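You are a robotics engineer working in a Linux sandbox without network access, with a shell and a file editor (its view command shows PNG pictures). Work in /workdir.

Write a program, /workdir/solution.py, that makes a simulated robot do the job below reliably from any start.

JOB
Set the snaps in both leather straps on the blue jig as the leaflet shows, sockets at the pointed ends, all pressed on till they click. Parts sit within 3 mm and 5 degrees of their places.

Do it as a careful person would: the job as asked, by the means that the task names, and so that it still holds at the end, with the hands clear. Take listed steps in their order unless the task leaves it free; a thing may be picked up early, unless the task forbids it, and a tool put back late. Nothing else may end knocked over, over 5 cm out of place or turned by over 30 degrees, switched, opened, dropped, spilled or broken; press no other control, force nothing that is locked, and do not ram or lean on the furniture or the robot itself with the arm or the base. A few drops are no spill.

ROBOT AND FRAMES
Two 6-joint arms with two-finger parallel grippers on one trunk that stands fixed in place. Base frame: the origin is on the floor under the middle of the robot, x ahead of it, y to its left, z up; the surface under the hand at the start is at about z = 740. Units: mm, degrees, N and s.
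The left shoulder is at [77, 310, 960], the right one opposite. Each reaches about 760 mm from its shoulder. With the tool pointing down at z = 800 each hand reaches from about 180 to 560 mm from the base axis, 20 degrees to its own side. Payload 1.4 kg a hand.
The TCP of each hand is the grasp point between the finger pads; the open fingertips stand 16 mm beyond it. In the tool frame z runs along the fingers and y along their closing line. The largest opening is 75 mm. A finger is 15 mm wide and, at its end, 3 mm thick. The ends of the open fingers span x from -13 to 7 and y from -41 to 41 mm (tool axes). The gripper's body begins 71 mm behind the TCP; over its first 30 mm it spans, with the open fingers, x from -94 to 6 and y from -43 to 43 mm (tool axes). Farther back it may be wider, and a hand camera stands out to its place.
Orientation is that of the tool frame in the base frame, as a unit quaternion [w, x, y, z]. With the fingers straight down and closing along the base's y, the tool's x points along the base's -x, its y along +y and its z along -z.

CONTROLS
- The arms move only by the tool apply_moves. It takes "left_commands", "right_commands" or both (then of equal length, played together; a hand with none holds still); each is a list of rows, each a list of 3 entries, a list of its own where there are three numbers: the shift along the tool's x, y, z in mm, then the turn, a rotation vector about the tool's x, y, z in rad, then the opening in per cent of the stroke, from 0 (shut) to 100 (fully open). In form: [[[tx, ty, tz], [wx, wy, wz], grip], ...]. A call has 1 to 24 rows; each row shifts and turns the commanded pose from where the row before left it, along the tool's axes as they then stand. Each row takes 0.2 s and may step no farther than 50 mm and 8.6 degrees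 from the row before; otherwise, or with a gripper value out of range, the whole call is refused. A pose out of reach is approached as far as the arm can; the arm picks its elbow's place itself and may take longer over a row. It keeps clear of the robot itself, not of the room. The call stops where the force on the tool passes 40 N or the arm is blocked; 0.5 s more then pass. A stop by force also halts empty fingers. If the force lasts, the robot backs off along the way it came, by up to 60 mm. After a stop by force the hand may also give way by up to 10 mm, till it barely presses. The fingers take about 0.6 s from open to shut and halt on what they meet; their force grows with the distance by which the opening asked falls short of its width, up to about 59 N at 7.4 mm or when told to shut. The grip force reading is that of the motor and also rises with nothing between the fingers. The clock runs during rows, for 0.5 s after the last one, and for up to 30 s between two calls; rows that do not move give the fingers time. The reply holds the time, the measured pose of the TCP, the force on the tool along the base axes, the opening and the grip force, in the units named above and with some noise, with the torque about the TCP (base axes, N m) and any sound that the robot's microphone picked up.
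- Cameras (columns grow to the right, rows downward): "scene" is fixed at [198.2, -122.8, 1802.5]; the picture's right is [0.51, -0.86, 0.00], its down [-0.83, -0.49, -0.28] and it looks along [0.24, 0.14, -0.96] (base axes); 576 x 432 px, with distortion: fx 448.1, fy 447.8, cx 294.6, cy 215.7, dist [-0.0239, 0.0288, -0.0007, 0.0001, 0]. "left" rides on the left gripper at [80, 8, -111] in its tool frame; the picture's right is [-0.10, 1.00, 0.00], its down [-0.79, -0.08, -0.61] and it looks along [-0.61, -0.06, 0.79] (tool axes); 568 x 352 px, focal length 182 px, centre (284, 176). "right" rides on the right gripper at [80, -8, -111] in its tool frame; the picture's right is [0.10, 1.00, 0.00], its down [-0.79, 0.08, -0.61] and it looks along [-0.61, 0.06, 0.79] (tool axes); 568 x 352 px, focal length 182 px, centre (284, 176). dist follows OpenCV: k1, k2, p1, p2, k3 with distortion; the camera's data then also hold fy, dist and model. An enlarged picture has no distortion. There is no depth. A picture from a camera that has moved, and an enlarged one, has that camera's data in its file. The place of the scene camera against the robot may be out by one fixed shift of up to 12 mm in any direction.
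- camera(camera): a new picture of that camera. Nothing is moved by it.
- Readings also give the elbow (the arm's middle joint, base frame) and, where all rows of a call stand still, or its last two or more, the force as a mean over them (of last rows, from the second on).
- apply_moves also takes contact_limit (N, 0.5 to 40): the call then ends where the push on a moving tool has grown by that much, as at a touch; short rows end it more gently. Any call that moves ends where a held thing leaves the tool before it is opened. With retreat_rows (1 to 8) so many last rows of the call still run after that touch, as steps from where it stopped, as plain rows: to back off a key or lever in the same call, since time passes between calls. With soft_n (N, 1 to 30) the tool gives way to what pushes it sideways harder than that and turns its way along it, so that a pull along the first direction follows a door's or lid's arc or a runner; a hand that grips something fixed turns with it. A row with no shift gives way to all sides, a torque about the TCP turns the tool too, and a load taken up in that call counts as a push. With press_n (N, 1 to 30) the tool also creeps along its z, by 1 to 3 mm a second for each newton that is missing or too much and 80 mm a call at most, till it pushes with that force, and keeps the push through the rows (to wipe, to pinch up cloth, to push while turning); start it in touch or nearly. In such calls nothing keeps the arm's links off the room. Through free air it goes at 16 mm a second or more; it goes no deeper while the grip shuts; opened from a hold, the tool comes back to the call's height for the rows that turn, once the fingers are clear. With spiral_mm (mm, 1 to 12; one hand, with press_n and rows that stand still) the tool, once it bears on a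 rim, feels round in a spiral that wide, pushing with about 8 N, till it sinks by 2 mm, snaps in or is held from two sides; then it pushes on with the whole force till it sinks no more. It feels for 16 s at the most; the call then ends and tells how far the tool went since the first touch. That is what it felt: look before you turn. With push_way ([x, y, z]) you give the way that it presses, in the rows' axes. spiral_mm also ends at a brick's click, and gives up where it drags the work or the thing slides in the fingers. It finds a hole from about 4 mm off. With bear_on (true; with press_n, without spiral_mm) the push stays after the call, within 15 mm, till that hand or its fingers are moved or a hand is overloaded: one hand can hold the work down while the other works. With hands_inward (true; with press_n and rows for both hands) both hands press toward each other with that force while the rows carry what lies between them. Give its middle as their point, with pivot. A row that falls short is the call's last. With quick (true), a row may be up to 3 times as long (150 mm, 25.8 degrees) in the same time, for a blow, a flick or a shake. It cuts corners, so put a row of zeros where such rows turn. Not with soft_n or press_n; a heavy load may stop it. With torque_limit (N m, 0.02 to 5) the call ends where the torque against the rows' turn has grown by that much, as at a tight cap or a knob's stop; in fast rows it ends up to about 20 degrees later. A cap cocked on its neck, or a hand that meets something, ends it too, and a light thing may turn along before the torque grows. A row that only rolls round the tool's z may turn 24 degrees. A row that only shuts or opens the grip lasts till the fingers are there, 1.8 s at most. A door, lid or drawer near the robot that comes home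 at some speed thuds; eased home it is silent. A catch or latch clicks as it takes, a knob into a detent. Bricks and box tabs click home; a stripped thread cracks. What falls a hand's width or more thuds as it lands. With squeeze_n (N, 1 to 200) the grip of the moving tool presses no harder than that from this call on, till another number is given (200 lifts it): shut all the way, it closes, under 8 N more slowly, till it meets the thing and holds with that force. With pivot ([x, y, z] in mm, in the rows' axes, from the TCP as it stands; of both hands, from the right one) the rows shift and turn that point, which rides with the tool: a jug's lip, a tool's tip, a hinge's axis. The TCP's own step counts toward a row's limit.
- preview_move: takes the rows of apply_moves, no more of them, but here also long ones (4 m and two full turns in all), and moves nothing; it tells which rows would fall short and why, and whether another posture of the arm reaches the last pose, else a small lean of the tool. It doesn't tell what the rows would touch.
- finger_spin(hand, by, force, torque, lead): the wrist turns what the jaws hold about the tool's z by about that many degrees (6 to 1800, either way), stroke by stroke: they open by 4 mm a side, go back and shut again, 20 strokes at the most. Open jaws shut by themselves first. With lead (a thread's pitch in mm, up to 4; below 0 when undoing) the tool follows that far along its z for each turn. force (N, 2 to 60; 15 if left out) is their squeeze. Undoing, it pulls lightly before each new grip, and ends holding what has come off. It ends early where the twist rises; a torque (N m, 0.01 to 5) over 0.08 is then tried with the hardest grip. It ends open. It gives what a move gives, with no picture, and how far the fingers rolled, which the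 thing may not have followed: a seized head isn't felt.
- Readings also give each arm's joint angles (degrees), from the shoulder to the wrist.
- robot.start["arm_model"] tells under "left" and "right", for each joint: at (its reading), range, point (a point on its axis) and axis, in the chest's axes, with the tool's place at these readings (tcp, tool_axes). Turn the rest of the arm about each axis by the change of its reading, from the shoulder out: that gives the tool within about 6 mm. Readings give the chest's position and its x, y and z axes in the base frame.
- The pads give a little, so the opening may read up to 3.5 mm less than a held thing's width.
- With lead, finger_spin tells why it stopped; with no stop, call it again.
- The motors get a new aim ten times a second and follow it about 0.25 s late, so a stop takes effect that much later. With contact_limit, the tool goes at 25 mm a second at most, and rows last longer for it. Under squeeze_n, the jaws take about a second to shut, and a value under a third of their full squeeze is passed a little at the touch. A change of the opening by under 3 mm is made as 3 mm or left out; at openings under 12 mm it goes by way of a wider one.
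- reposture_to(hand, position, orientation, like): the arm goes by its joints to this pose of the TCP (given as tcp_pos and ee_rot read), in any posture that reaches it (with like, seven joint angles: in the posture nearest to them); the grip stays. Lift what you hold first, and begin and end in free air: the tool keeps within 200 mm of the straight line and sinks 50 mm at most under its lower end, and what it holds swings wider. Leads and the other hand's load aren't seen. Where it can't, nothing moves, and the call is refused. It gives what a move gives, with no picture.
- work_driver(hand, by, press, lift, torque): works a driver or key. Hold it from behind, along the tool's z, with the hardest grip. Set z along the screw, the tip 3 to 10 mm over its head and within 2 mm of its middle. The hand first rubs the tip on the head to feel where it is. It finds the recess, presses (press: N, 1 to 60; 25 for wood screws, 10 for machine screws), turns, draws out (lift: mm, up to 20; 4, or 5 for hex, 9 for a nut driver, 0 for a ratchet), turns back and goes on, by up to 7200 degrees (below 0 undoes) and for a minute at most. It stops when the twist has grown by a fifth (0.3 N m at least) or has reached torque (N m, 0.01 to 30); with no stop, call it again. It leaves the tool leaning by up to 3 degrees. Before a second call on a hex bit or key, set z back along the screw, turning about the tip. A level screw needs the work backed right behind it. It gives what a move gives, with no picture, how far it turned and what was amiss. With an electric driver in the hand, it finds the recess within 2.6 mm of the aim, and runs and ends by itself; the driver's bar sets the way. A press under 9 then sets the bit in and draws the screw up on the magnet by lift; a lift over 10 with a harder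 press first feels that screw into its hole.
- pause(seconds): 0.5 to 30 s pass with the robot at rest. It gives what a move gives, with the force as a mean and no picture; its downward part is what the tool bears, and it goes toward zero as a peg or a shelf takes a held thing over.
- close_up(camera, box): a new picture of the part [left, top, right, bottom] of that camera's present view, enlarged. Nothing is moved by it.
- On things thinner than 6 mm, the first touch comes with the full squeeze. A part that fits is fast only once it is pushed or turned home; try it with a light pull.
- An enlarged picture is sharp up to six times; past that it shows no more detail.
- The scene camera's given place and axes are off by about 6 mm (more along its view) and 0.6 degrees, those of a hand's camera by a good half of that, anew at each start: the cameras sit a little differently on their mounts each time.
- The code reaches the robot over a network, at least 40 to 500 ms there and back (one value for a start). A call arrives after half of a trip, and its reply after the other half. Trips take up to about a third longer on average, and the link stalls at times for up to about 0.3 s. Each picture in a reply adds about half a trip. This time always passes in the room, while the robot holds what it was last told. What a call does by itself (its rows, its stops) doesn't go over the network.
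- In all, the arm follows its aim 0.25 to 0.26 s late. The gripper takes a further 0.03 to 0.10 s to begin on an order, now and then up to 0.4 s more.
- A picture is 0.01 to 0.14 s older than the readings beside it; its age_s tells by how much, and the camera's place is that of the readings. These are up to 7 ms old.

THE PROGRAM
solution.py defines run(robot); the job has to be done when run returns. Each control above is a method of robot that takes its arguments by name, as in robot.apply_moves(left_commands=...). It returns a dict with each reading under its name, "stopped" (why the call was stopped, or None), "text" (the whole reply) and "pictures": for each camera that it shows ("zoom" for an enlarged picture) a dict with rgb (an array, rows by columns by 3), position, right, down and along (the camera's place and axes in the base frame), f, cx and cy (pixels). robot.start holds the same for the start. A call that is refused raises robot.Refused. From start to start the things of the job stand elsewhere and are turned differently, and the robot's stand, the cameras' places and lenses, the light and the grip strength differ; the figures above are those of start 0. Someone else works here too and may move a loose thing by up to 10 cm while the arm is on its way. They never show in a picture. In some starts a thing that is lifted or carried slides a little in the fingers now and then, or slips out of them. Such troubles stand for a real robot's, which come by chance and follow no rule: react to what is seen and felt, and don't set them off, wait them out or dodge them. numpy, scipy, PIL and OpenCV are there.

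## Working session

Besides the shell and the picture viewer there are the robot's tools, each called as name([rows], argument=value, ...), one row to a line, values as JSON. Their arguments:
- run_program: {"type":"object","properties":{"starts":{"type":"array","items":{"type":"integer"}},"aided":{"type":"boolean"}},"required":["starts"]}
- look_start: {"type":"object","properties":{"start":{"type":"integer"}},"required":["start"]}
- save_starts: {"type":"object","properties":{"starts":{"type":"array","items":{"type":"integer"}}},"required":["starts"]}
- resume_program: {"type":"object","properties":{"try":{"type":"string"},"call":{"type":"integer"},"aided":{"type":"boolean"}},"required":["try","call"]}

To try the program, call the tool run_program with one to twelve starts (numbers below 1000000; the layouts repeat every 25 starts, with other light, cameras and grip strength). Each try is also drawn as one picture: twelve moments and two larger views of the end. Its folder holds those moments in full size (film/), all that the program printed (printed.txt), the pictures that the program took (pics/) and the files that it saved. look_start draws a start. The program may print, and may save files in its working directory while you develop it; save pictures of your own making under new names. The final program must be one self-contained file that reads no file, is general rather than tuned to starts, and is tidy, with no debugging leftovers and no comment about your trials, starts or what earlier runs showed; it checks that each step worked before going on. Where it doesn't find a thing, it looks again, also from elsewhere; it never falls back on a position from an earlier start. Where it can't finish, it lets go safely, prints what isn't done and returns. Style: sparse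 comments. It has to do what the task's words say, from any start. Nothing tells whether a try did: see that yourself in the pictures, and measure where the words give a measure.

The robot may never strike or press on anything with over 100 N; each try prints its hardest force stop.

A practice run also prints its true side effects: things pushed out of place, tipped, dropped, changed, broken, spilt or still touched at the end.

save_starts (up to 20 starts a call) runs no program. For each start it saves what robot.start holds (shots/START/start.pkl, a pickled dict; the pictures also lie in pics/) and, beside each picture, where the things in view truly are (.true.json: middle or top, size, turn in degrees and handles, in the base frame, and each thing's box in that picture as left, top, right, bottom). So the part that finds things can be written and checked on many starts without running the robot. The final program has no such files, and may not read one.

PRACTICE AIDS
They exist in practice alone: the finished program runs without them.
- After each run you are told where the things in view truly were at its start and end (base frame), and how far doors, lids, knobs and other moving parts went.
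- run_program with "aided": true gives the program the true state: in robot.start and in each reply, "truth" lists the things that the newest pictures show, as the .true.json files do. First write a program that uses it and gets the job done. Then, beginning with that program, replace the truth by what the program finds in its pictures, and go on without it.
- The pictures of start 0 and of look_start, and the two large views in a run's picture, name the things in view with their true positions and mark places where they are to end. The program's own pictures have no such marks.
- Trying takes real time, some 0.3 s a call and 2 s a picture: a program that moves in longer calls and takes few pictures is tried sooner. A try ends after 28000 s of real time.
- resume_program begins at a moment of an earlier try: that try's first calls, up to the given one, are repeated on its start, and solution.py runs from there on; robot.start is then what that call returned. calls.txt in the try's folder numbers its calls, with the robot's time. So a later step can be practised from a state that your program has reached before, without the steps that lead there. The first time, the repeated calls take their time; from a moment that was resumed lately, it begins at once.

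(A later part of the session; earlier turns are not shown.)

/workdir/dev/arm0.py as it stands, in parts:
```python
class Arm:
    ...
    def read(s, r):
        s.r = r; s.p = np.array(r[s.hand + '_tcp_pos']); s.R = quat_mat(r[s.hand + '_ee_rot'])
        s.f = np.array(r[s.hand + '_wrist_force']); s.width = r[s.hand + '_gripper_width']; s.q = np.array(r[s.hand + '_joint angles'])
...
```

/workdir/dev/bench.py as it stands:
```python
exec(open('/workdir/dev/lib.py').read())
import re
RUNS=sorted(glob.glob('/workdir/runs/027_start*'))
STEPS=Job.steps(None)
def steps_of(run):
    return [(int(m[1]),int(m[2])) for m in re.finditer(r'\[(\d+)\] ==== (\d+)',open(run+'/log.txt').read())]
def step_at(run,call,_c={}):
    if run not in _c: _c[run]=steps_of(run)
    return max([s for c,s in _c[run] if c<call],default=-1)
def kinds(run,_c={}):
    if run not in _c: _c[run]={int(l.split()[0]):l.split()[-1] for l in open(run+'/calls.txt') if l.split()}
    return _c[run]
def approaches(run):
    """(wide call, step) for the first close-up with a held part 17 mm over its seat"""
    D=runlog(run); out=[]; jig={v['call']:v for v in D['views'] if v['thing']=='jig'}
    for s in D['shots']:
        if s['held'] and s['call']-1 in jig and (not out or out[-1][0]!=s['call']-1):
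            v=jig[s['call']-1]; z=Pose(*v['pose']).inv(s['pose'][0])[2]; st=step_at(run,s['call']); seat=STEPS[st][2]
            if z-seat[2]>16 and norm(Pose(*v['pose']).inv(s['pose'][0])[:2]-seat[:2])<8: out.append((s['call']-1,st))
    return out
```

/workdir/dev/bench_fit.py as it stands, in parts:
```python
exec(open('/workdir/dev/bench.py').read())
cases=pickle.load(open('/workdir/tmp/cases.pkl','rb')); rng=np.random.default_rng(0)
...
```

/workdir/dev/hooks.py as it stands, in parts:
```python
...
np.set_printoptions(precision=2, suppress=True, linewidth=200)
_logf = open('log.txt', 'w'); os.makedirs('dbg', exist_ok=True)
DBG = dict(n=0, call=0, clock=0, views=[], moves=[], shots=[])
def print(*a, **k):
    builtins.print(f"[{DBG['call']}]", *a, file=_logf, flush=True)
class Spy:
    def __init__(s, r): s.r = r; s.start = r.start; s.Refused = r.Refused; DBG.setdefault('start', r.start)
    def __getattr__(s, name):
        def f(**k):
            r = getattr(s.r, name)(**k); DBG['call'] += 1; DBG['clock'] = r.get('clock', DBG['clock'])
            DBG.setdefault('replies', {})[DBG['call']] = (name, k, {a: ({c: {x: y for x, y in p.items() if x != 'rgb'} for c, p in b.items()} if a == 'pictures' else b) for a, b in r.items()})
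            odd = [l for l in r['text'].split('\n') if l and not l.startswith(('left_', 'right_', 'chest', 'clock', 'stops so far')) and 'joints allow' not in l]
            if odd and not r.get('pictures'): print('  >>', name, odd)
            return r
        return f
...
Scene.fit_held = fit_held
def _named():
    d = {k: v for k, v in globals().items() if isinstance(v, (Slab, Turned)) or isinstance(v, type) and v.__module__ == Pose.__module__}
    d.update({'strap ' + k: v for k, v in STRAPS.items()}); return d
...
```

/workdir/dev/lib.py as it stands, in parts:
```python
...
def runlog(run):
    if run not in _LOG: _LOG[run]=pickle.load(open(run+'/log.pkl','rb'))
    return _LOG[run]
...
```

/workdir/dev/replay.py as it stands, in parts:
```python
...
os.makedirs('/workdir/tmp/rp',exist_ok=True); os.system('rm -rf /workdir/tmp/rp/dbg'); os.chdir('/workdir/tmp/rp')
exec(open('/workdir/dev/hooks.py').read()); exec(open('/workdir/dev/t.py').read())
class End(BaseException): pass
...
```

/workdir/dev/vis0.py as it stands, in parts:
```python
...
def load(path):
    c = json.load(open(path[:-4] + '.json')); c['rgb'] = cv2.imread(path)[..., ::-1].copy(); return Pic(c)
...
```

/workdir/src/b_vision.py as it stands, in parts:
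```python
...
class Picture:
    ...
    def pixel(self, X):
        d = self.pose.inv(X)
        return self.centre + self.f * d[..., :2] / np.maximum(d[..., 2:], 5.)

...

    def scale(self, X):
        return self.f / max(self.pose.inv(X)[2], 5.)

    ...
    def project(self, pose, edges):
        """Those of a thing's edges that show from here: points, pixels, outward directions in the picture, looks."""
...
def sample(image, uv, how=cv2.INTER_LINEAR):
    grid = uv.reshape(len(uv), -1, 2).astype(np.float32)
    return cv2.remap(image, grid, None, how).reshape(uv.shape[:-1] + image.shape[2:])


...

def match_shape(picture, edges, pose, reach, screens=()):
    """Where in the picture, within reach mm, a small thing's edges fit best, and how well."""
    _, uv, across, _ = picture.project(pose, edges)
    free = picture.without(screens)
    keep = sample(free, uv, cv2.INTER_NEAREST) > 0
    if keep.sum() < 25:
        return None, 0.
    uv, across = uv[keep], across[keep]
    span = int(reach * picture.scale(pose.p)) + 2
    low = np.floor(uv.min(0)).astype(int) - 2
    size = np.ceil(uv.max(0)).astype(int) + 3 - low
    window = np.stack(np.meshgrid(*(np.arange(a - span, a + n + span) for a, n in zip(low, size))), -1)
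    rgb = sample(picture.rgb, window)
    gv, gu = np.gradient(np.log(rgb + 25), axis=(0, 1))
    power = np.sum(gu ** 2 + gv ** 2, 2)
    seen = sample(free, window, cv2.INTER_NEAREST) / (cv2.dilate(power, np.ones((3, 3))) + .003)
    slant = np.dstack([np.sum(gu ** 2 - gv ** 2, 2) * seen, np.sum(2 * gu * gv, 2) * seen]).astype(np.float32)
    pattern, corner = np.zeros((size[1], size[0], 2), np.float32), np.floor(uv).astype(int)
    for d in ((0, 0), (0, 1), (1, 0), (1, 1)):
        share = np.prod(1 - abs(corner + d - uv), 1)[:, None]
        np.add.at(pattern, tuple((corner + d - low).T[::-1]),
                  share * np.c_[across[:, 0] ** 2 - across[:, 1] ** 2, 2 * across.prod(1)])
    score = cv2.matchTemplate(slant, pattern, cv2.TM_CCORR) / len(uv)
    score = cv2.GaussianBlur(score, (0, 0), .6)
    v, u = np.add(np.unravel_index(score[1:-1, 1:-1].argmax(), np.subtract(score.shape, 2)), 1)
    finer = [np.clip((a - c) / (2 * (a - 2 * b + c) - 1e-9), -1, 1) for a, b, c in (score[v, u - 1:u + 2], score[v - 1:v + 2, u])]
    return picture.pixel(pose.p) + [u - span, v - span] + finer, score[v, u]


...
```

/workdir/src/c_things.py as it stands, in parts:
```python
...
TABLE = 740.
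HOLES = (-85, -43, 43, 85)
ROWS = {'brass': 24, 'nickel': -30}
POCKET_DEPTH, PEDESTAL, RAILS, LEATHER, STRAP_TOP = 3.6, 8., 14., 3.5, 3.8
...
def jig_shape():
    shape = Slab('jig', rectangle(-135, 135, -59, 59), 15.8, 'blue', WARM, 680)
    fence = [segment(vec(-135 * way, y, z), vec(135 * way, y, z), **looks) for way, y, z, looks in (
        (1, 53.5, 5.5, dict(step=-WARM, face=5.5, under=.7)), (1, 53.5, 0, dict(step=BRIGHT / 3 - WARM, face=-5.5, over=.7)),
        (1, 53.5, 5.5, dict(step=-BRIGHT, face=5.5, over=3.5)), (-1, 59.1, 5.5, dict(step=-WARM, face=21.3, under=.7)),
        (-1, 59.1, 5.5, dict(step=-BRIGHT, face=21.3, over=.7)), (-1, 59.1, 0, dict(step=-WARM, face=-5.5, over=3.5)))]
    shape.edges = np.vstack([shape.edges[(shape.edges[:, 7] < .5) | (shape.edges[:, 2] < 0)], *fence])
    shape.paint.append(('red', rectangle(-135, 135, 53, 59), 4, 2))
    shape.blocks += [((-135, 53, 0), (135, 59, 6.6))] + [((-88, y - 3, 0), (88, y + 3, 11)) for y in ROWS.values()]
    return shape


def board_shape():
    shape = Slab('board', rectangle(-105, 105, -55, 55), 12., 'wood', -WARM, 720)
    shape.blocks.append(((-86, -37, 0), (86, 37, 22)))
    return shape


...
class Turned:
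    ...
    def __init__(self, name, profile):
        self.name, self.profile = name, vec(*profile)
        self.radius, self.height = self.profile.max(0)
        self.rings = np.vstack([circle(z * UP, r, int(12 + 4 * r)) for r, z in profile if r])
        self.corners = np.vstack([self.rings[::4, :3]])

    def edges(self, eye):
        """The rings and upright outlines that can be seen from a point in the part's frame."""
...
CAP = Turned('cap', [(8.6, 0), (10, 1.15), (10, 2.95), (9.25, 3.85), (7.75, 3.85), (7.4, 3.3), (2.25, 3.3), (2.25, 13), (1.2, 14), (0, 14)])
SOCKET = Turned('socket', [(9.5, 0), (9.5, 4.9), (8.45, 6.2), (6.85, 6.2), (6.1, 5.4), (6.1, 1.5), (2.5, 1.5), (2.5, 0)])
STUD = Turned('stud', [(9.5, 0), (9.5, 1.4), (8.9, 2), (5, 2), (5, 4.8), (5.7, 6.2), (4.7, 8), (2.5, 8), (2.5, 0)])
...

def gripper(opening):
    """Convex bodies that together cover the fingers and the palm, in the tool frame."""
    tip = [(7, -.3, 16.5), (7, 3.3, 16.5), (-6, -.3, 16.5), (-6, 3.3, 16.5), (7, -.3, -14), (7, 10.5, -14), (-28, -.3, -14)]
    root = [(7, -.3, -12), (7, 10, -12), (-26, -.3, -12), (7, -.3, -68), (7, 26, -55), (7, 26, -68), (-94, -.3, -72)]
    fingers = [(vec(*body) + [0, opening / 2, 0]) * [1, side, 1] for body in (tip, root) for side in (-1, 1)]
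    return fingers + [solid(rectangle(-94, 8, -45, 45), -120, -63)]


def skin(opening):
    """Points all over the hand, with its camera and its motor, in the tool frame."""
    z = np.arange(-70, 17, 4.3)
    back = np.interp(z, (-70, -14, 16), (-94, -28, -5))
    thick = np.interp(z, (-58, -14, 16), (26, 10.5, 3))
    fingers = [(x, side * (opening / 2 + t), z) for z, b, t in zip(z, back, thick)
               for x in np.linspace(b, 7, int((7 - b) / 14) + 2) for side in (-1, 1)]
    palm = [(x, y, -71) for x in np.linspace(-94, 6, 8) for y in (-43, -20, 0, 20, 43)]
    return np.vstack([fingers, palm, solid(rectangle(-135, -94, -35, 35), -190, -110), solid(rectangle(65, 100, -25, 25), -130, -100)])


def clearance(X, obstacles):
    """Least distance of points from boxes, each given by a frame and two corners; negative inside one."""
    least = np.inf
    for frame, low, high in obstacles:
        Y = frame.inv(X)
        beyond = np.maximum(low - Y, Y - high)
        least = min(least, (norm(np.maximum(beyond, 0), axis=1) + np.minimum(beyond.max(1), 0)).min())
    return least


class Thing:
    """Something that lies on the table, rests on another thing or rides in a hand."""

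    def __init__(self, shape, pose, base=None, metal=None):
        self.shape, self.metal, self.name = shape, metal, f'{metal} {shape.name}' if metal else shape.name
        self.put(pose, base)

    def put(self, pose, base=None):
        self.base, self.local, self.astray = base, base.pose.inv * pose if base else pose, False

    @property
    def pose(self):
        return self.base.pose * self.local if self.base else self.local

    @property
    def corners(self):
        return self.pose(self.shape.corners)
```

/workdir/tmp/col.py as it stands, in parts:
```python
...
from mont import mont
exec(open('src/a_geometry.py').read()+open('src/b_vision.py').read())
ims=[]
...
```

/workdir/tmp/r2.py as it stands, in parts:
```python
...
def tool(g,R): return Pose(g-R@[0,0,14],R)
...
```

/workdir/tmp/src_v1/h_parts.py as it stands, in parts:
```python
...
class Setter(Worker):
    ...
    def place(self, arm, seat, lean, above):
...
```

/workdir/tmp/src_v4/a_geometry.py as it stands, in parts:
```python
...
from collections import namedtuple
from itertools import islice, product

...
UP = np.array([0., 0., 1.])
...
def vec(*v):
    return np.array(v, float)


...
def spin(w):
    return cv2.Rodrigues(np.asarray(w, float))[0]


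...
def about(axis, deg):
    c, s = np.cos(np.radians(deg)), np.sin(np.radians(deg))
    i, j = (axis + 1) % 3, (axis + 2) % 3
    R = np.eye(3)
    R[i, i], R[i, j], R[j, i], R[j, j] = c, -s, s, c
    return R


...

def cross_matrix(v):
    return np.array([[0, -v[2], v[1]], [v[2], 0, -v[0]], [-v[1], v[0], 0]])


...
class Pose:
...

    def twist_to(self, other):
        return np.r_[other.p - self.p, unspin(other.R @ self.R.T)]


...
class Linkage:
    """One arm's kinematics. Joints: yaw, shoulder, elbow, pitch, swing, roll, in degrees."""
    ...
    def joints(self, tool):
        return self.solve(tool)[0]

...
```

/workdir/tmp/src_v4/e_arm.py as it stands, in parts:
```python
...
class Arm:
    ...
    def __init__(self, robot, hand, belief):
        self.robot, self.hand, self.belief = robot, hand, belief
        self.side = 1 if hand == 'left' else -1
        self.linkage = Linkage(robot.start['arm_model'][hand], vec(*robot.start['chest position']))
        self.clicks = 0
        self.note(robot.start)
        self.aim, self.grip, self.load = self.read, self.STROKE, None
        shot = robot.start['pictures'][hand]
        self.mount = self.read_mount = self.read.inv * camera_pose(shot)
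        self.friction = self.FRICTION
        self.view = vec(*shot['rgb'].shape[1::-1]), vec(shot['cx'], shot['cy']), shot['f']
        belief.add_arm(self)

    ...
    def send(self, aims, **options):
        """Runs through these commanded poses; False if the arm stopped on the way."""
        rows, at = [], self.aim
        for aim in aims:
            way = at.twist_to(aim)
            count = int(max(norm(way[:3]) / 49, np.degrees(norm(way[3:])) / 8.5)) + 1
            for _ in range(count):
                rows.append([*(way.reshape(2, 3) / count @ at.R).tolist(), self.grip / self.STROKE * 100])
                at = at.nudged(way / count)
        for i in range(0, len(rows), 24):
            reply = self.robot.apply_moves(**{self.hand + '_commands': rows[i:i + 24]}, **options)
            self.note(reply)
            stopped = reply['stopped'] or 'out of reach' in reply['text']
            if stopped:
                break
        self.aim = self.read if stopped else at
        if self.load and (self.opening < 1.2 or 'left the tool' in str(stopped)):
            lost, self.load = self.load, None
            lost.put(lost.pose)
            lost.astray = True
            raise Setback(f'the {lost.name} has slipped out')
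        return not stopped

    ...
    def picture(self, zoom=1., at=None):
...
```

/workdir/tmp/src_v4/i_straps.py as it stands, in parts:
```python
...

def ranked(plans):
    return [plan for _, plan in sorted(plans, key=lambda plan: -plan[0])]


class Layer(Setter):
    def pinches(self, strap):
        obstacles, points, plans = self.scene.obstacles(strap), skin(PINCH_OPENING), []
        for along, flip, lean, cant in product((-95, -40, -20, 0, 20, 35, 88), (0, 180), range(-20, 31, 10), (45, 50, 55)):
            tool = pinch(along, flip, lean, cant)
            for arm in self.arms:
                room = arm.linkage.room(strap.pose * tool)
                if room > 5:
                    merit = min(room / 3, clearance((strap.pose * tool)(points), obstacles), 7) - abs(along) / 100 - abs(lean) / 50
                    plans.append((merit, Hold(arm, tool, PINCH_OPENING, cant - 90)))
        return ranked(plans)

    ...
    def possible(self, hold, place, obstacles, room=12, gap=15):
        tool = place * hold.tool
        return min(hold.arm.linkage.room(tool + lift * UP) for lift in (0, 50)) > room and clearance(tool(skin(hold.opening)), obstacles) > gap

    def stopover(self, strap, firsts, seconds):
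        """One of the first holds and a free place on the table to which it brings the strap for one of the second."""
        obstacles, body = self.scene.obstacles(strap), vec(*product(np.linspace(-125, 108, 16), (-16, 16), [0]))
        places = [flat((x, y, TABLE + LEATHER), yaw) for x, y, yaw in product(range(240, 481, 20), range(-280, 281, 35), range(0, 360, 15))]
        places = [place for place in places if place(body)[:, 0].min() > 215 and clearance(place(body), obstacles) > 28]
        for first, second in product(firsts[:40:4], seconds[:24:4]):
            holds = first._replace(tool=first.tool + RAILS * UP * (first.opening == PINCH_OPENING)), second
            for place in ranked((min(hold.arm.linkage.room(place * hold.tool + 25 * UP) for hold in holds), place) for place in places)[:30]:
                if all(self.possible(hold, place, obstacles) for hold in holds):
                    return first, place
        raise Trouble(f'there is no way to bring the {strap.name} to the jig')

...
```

```bash
cd /workdir && sed -n 445,464p runs/027_start10/log.txt | grep settle; cat > tmp/v1.py <<'E'
exec(open('/workdir/dev/bench.py').read())
exec(open('/workdir/dev/hooks.py').read().split('def _named')[0].split('class Spy')[0].replace("_logf = open('log.txt', 'w'); os.makedirs('dbg', exist_ok=True)","").split('def print')[0])
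S=pickle.load(open('/workdir/shots/10/start.pkl','rb'))
L=Linkage(S['arm_model']['left'],vec(*S['chest position']))
D=runlog('/workdir/runs/027_start10')
for m in D['moves']:
    if 600<m['call']<612 or 616<m['call']<628: print(m['call'],m['read'][0],m['aim'][0]-m['read'][0],m['q'],L.joints(Pose(*m['aim']))-m['q'],m['ok'])
E
python3 tmp/v1.py
```

```text
[586]    settle 2.5 1 [-0.34  1.62  1.07] room 57
[592]    settle 0.5 4 [ 0.06 -0.49  1.07] room 59
[596]    settle 0.5 3 [ 0.16 -0.14  0.75] room 59
[602]    settle 0.5 5 [-0.17  0.74 -1.27] room 59
[603]    settle 0.5 0 [ 0.24  0.83 -1.62] room 58
601 [ 405.5 -110.4  794.9] [ 1.14 -0.33 -1.34] [-49.9   52.69  58.66  41.25  -0.5    1.81] [ 0.1   0.49 -0.7   0.38 -0.19  0.29] True
602 [ 406.6 -110.   791.9] [ 0.13 -0.62  1.09] [-49.9   53.09  58.56  40.95  -0.4    2.71] [ 0.   -0.15  0.1  -0.12 -0.1   0.07] True
604 [ 407.8 -111.8  788.6] [-3.01  3.18 -5.02] [-49.9   53.99  57.56  41.25  -0.4    2.71] [-0.04  0.11  0.87 -0.27  0.01 -0.08] True
605 [ 407.3 -112.2  787.8] [-10.4   12.02 -20.72] [-50.    53.79  58.46  40.15  -0.4    2.71] [ 0.01  1.26  1.6   0.56 -0.04 -0.15] True
606 [ 407.2 -111.9  786.7] [-21.74  25.27 -38.16] [-50.    53.79  58.56  40.05  -0.4    2.81] [ 0.01  2.75  2.38  2.36 -0.06 -0.26] True
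607 [ 408.3 -112.3  788.3] [-1.1  0.4 -1.6] [-49.9   53.69  58.36  40.15  -0.5    2.81] [-0.06  0.13  0.17 -0.09  0.06 -0.06] True
608 [ 410.3 -115.1  791.3] [-2.   2.8 -3. ] [-49.9   53.69  57.96  39.95  -0.4    2.81] [ 0.01 -0.01  0.53  0.02 -0.1   0.04] True
611 [ 411.1 -115.2  792.2] [-0.6  -1.    2.13] [-49.9   53.69  57.66  40.05  -0.5    2.81] [-0.11 -0.33  0.27 -0.15  0.12 -0.07] True
618 [ 402.1 -105.1  788.9] [-0.61  0.95 -2.18] [-49.9   52.39  60.56  40.45  -0.5    2.71] [ 0.01  0.22 -0.1   0.12  0.07 -0.08] True
619 [ 402.7 -104.4  788.1] [ -8.37   9.13 -17.77] [-49.8   52.39  60.56  40.25  -0.5    2.71] [-0.02  1.55  0.71  0.91 -0.09  0.03] True
620 [ 401.7 -104.4  786.7] [-18.99  22.92 -34.76] [-49.8   52.49  60.66  40.35  -0.6    2.81] [-0.02  2.93  1.49  2.58  0.02 -0.07] True
621 [ 400.9 -103.9  785.8] [-30.28  36.76 -50.88] [-49.9   52.29  61.26  39.75  -0.5    2.81] [ 0.08  4.62  1.78  4.96 -0.08 -0.08] True
622 [ 402.2 -105.3  786.7] [-10.67  13.66 -31.54] [-49.9   52.59  60.66  39.95  -0.5    2.71] [ 0.09  2.9   1.16  0.22 -0.05  0.05] True
623 [ 401.2 -105.3  785.9] [ -9.67  13.66 -30.74] [-50.    52.69  60.56  40.15  -0.4    2.71] [ 0.19  2.8   1.26  0.02 -0.15  0.05] True
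624 [ 402.7 -102.7  783.5] [-11.17  11.06 -28.34] [-49.8   52.99  60.56  40.25  -0.2    2.81] [-0.01  2.5   1.26 -0.08 -0.35 -0.05] True
625 [ 401.4 -103.9  783.3] [ -9.87  12.26 -28.14] [-49.9   53.39  59.56  41.35  -0.4    2.81] [ 0.09  2.1   2.26 -1.18 -0.15 -0.05] True
626 [ 402.8 -103.7  785.7] [-1.4 -0.2 -2.4] [-49.8   53.29  59.26  41.65  -0.4    2.81] [-0.11  0.09  0.4  -0.46  0.03 -0.04] True
627 [ 403.1 -104.3  786.8] [-0.3  0.6 -1.1] [-49.8   53.19  59.16  41.75  -0.4    2.81] [ 0.01  0.06  0.2  -0.21  0.06 -0.07] True
```

```bash
cd /workdir && python3 - <<'E'
p='src/b_vision.py'; s=open(p).read()
s=s.replace('''    def scale(self, X):
''','''    def on_level(self, uv, z):
        ray = self.ray(uv)
        return self.pose.p + ray * (z - self.pose.p[2]) / ray[2]

    @cached_property
    def slant(self):
        """Direction of the edges at each pixel, as a doubled angle; faint ones count less."""
        gv, gu = np.gradient(np.log(self.rgb + 25), axis=(0, 1))
        power = cv2.dilate(np.sum(gu ** 2 + gv ** 2, 2), np.ones((3, 3))) + .003
        return np.dstack([np.sum(gu ** 2 - gv ** 2, 2), np.sum(2 * gu * gv, 2)]) / power[..., None]

    def scale(self, X):
''')
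old=s[s.index('def match_shape('):s.index('    pattern, corner = np.zeros((size[1]')]
new='''def match_shape(picture, edges, pose, reach, free=None):
    """Where in the picture, within reach mm, a small thing's edges fit best, and how well."""
    free = picture.free if free is None else free
    _, uv, across, _ = picture.project(pose, edges)
    keep = sample(free, uv, cv2.INTER_NEAREST) > 0
    if keep.sum() < max(25, len(uv) / 4):
        return picture.pixel(pose.p), 0.
    uv, across = uv[keep], across[keep]
    span = int(reach * picture.scale(pose.p)) + 2
    low = np.floor(uv.min(0)).astype(int) - 2
    size = np.ceil(uv.max(0)).astype(int) + 3 - low
    window = np.stack(np.meshgrid(*(np.arange(a - span, a + n + span) for a, n in zip(low, size))), -1)
    slant = sample(picture.slant, window, cv2.INTER_NEAREST) * sample(free, window, cv2.INTER_NEAREST)[..., None]
'''
s=s.replace(old,new)
s=s.replace("score = cv2.matchTemplate(slant, pattern, cv2.TM_CCORR) / len(uv)","score = cv2.matchTemplate(slant.astype(np.float32), pattern, cv2.TM_CCORR) / len(uv)")
open(p,'w').write(s)

p='src/a_geometry.py'; s=open(p).read()
s=s.replace("from itertools import islice, product","from functools import cached_property\nfrom itertools import islice, product")
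s=s.replace('''def cross_matrix(v):''','''def tipped(R):
    return np.degrees(np.arccos(np.clip(R[2, 2], -1, 1)))


def ranked(plans):
    return [plan for _, plan in sorted(plans, key=lambda plan: -plan[0])]


def cross_matrix(v):''')
s=s.replace('''    def twist_to(self, other):''','''    def turned(self, axis, deg, pivot):
        turn = spin(axis * np.radians(deg))
        return Pose(pivot + turn @ (self.p - pivot), turn @ self.R)

    def twist_to(self, other):''')
open(p,'w').write(s)

p='src/c_things.py'; s=open(p).read()
s=s.replace('''    shape.edges = np.vstack([shape.edges[(shape.edges[:, 7] < .5) | (shape.edges[:, 2] < 0)], *fence])
''','''    x, y, z = shape.edges[:, :3].T
    fenced, labelled = (y > 58.5) & (z == 0), (y < -58.5) & (abs(x) < 48) & (shape.edges[:, 14] > 0)
    shape.edges = np.vstack([shape.edges[~fenced & ~labelled], *fence])
''')
s=s.replace("    shape.blocks += [((-135, 53, 0), (135, 59, 6.6))] + [((-88, y - 3, 0), (88, y + 3, 11)) for y in ROWS.values()]\n","    shape.blocks.append(((-135, 53, 0), (135, 59, 6)))\n")
s=s.replace("    shape.blocks.append(((-86, -37, 0), (86, 37, 22)))\n","    shape.blocks += [((x - 6, y - 6, 0), (x + 6, y + 6, PEDESTAL + 4)) for x in STANDS for y in (-26, 26)]\n")
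s=s.replace("HOLES = (-85, -43, 43, 85)\n","HOLES, STANDS = (-85, -43, 43, 85), (-75, -25, 25, 75)\n")
s=s.replace('''        self.corners = np.vstack([self.rings[::4, :3]])
''','''        self.corners = self.rings[::4, :3]
        self.middle = UP * np.mean([z for r, z in profile if r == self.radius])
        outside = [(r, z) for r, z in profile if not any(wider >= .8 * r and higher > z for wider, higher in profile)]
        self.blocks = [((-r, -r, 0), (r, r, z)) for r, z in outside if r]

    def resting(self, R, X):
        """The pose in which it lies, so turned, on a surface at X."""
        return Pose(X - R @ self.middle * [1, 1, 0] - (self.corners @ R[2]).min() * UP, R)
''')
s=s.replace('''def gripper(opening):''','''def tumbles(tilts, step):
    """Ways that a turned part may lie."""
    return [about(2, way) @ about(1, tilt) for tilt in tilts
            for way in np.linspace(0, 360, max(1, round(360 / step * np.sin(np.radians(tilt)))), endpoint=False)]


def gripper(opening):''')
s=s.replace("for x in np.linspace(b, 7, int((7 - b) / 14) + 2) for side in (-1, 1)]","for x in np.linspace(b, 7, 6) for side in (-1, 1)]")
s=s.replace("    z = np.arange(-70, 17, 4.3)\n","    z = np.r_[-70:0:10, 0:17:4]\n")
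old=s[s.index('def clearance('):s.index('class Thing:')]
new='''class Obstacles:
    """Boxes, each given by a frame and two corners."""

    def __init__(self, boxes):
        self.R = np.array([frame.R for frame, _, _ in boxes])
        self.low, self.high = (np.array([box[i] + box[0].p @ box[0].R for box in boxes])[:, None] for i in (1, 2))

    def clearance(self, X):
        """Least distance of points from them; negative inside one."""
        Y = X @ self.R
        beyond = np.maximum(self.low - Y, Y - self.high)
        return (norm(np.maximum(beyond, 0), axis=2) + np.minimum(beyond.max(2), 0)).min()


'''
s=s.replace(old,new)
s=s.replace('''    @property
    def corners(self):
        return self.pose(self.shape.corners)
''','''    @property
    def corners(self):
        return self.pose(self.shape.corners)

    def lose(self):
        self.put(self.pose)
        self.astray = True
''')
open(p,'w').write(s)

p='src/e_arm.py'; s=open(p).read()
s=s.replace('''            lost.put(lost.pose)
            lost.astray = True
''','''            lost.lose()
''')
open(p,'w').write(s)

p='src/i_straps.py'; s=open(p).read()
import re
s=s.replace('''def ranked(plans):
    return [plan for _, plan in sorted(plans, key=lambda plan: -plan[0])]


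''','')
s=s.replace("clearance((strap.pose * tool)(points), obstacles)","obstacles.clearance((strap.pose * tool)(points))").replace("clearance(tool(skin(hold.opening)), obstacles)","obstacles.clearance(tool(skin(hold.opening)))").replace("clearance(place(body), obstacles)","obstacles.clearance(place(body))")
open(p,'w').write(s)
E
cat > tmp/v1.py <<'E'
exec(open('/workdir/dev/bench.py').read())
for s in (CAP,SOCKET,STUD): print(s.blocks,s.middle)
print(len(skin(30)),len(tumbles((0,15,30,50,70,90,110,128,150,165,180),15)),len(tumbles((0,30,90,128,180),45)))
E
python3 tmp/v1.py; grep -n "plan\|held \(True\|False\)\|edge\|pinch\|SETBACK\|reg . black\|on table" runs/027_start11/log.txt | sed -n 11,60p | cut -c1-150
```

```text
[((-9.25, -9.25, 0), (9.25, 9.25, 3.85)), ((-7.75, -7.75, 0), (7.75, 7.75, 3.85)), ((-2.25, -2.25, 0), (2.25, 2.25, 13)), ((-1.2, -1.2, 0), (1.2, 1.2, 14))] [0.   0.   2.05]
[((-8.45, -8.45, 0), (8.45, 8.45, 6.2)), ((-6.85, -6.85, 0), (6.85, 6.85, 6.2))] [0.   0.   2.45]
[((-8.9, -8.9, 0), (8.9, 8.9, 2)), ((-4.7, -4.7, 0), (4.7, 4.7, 8)), ((-2.5, -2.5, 0), (2.5, 2.5, 8))] [0.  0.  0.7]
200 145 20
309:[391]    held True [-0.01 -0.01  0.  ] [ 0.04  0.01 -0.02]
313:[394]    held True [ 0.37 -0.   -0.04] [ 0.04 -0.21 -0.04]
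319:[397] plan left -40 [320.  140.  743.5] -135.0
320:[401]    reg l black strap seek True 0.92/0.96 [ 4.13  5.04  4.22  0.76 -0.07  0.03]
322:[404]    reg l black strap track True 0.96/1.00 [ 0.84  0.32 -0.14 -0.07  0.32  0.11]
326:[406]    reg l black strap track True 0.92/0.99 [ 0.27 -0.34  0.6   0.12  0.07  0.02]
329:[409]    reg l black strap track False 0.27/0.56 [0. 0. 0. 0. 0. 0.]
330:[409] SETBACK the black strap is not where it was
331:[409] plan left -35 [300.  210.  743.5] -120.00000000000001
332:[412]    reg l black strap seek True 0.39/0.60 0.23/0.34 0.23/0.27 0.81/0.87 0.14/0.25 0.81/0.87 [-12.08  -5.34  -0.46   0.3    0.29   6.5 ]
334:[414]    reg l black strap track True 0.90/0.98 [-0.04  1.3   1.66  0.11  0.37  0.29]
337:[416]    reg l black strap track True 0.92/0.99 [-0.01 -0.32  0.52  0.14  0.24  0.1 ]
340:[419]    reg l black strap track True 0.92/0.98 [-4.04  2.01 -0.1  -0.39  0.09  0.87]
342:[421]    reg l black strap track True 0.87/0.96 [-0.59  0.84  0.25  0.03  0.07  0.41]
344:[421] pinch at [ 0.07 -0.17  0.17] [0.18 0.25 0.87]
345:[424] pinched 2.8
348:[429] on table [-2.58 -5.71 -2.47]
350:[434]    reg l black strap seek True 0.78/0.92 [ 7.05  5.54 -2.09  0.17 -0.2   4.24]
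352:[434] plan edges left 0 [16.32 -0.   13.54] None
353:[436]    reg l black strap seek True 0.98/0.99 [ 0.24  3.56 -1.77  0.21 -0.07  0.2 ]
355:[440]    reg l black strap track True 0.97/0.99 [-0.12  1.56 -1.    0.07 -0.08  0.04]
358:[443]    reg l black strap track True 0.95/0.98 [-0.08  0.65  0.08  0.03 -0.1  -0.09]
360:[445]    reg l black strap track True 0.95/0.98 [ 0.31 -0.53  0.25 -0.   -0.04 -0.04]
361:[445] edge at [ 5.49 -3.21  4.59] [-0.5  -0.47 -0.69]
362:[447] SETBACK the black strap is not between the fingers
363:[447] plan edges left 0 [16.32 -0.   13.54] None
364:[450]    reg l black strap seek True 0.10/0.20 0.81/0.93 0.25/0.69 0.85/0.95 [-16.54   8.86  -0.96  -0.03  -0.04  -1.57]
366:[452]    reg l black strap track True 0.91/0.98 [ 0.29  1.57 -0.48  0.04 -0.06  0.04]
370:[454]    reg l black strap track True 0.91/0.97 [ 0.27  0.51 -0.33  0.02 -0.02 -0.01]
373:[456]    reg l black strap track True 0.88/0.96 [ 0.3  -0.11  0.34  0.06 -0.05  0.01]
374:[456] edge at [ 2.18 -1.07  1.25] [-0.16 -0.23 -0.2 ]
375:[458]    reg l black strap track True 0.88/0.96 [-0.55  0.34 -0.09  0.03 -0.01 -0.1 ]
377:[460]    held True [ 0.05 -0.    0.09] [0.21 0.02 0.01]
378:[460] edge grip 30.7 True [ 0.05 -0.    0.09] [0.21 0.02 0.01]
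382:[467]    held True [ 0.07 -0.02 -0.07] [-0.12 -0.1  -0.01]
385:[470]    held True [-0.09 -0.02  0.02] [ 0.01  0.01 -0.  ]
388:[472]    held True [0.05 0.01 0.01] [-0.07 -0.05 -0.01]
392:[476]    held True [-0.04  0.    0.04] [-0.1   0.11 -0.  ]
395:[478]    held True [-0.03 -0.   -0.01] [-0.02  0.06 -0.  ]
399:[481]    held True [0.07 0.02 0.25] [-0.18 -0.03 -0.04]
572:[690] SETBACK the nickel socket has not clicked
629:[766] SETBACK the nickel socket has not clicked
664:[808] SETBACK the nickel socket has not clicked
699:[851] SETBACK the nickel socket has not clicked
702:[855] SETBACK the nickel socket is not where it was
705:[858] SETBACK the nickel socket is not where it was
708:[861] SETBACK the nickel socket is not where it was
711:[864] SETBACK the nickel socket is not where it was
714:[867] SETBACK the nickel socket is not where it was
717:[870] SETBACK the nickel socket is not where it was
```

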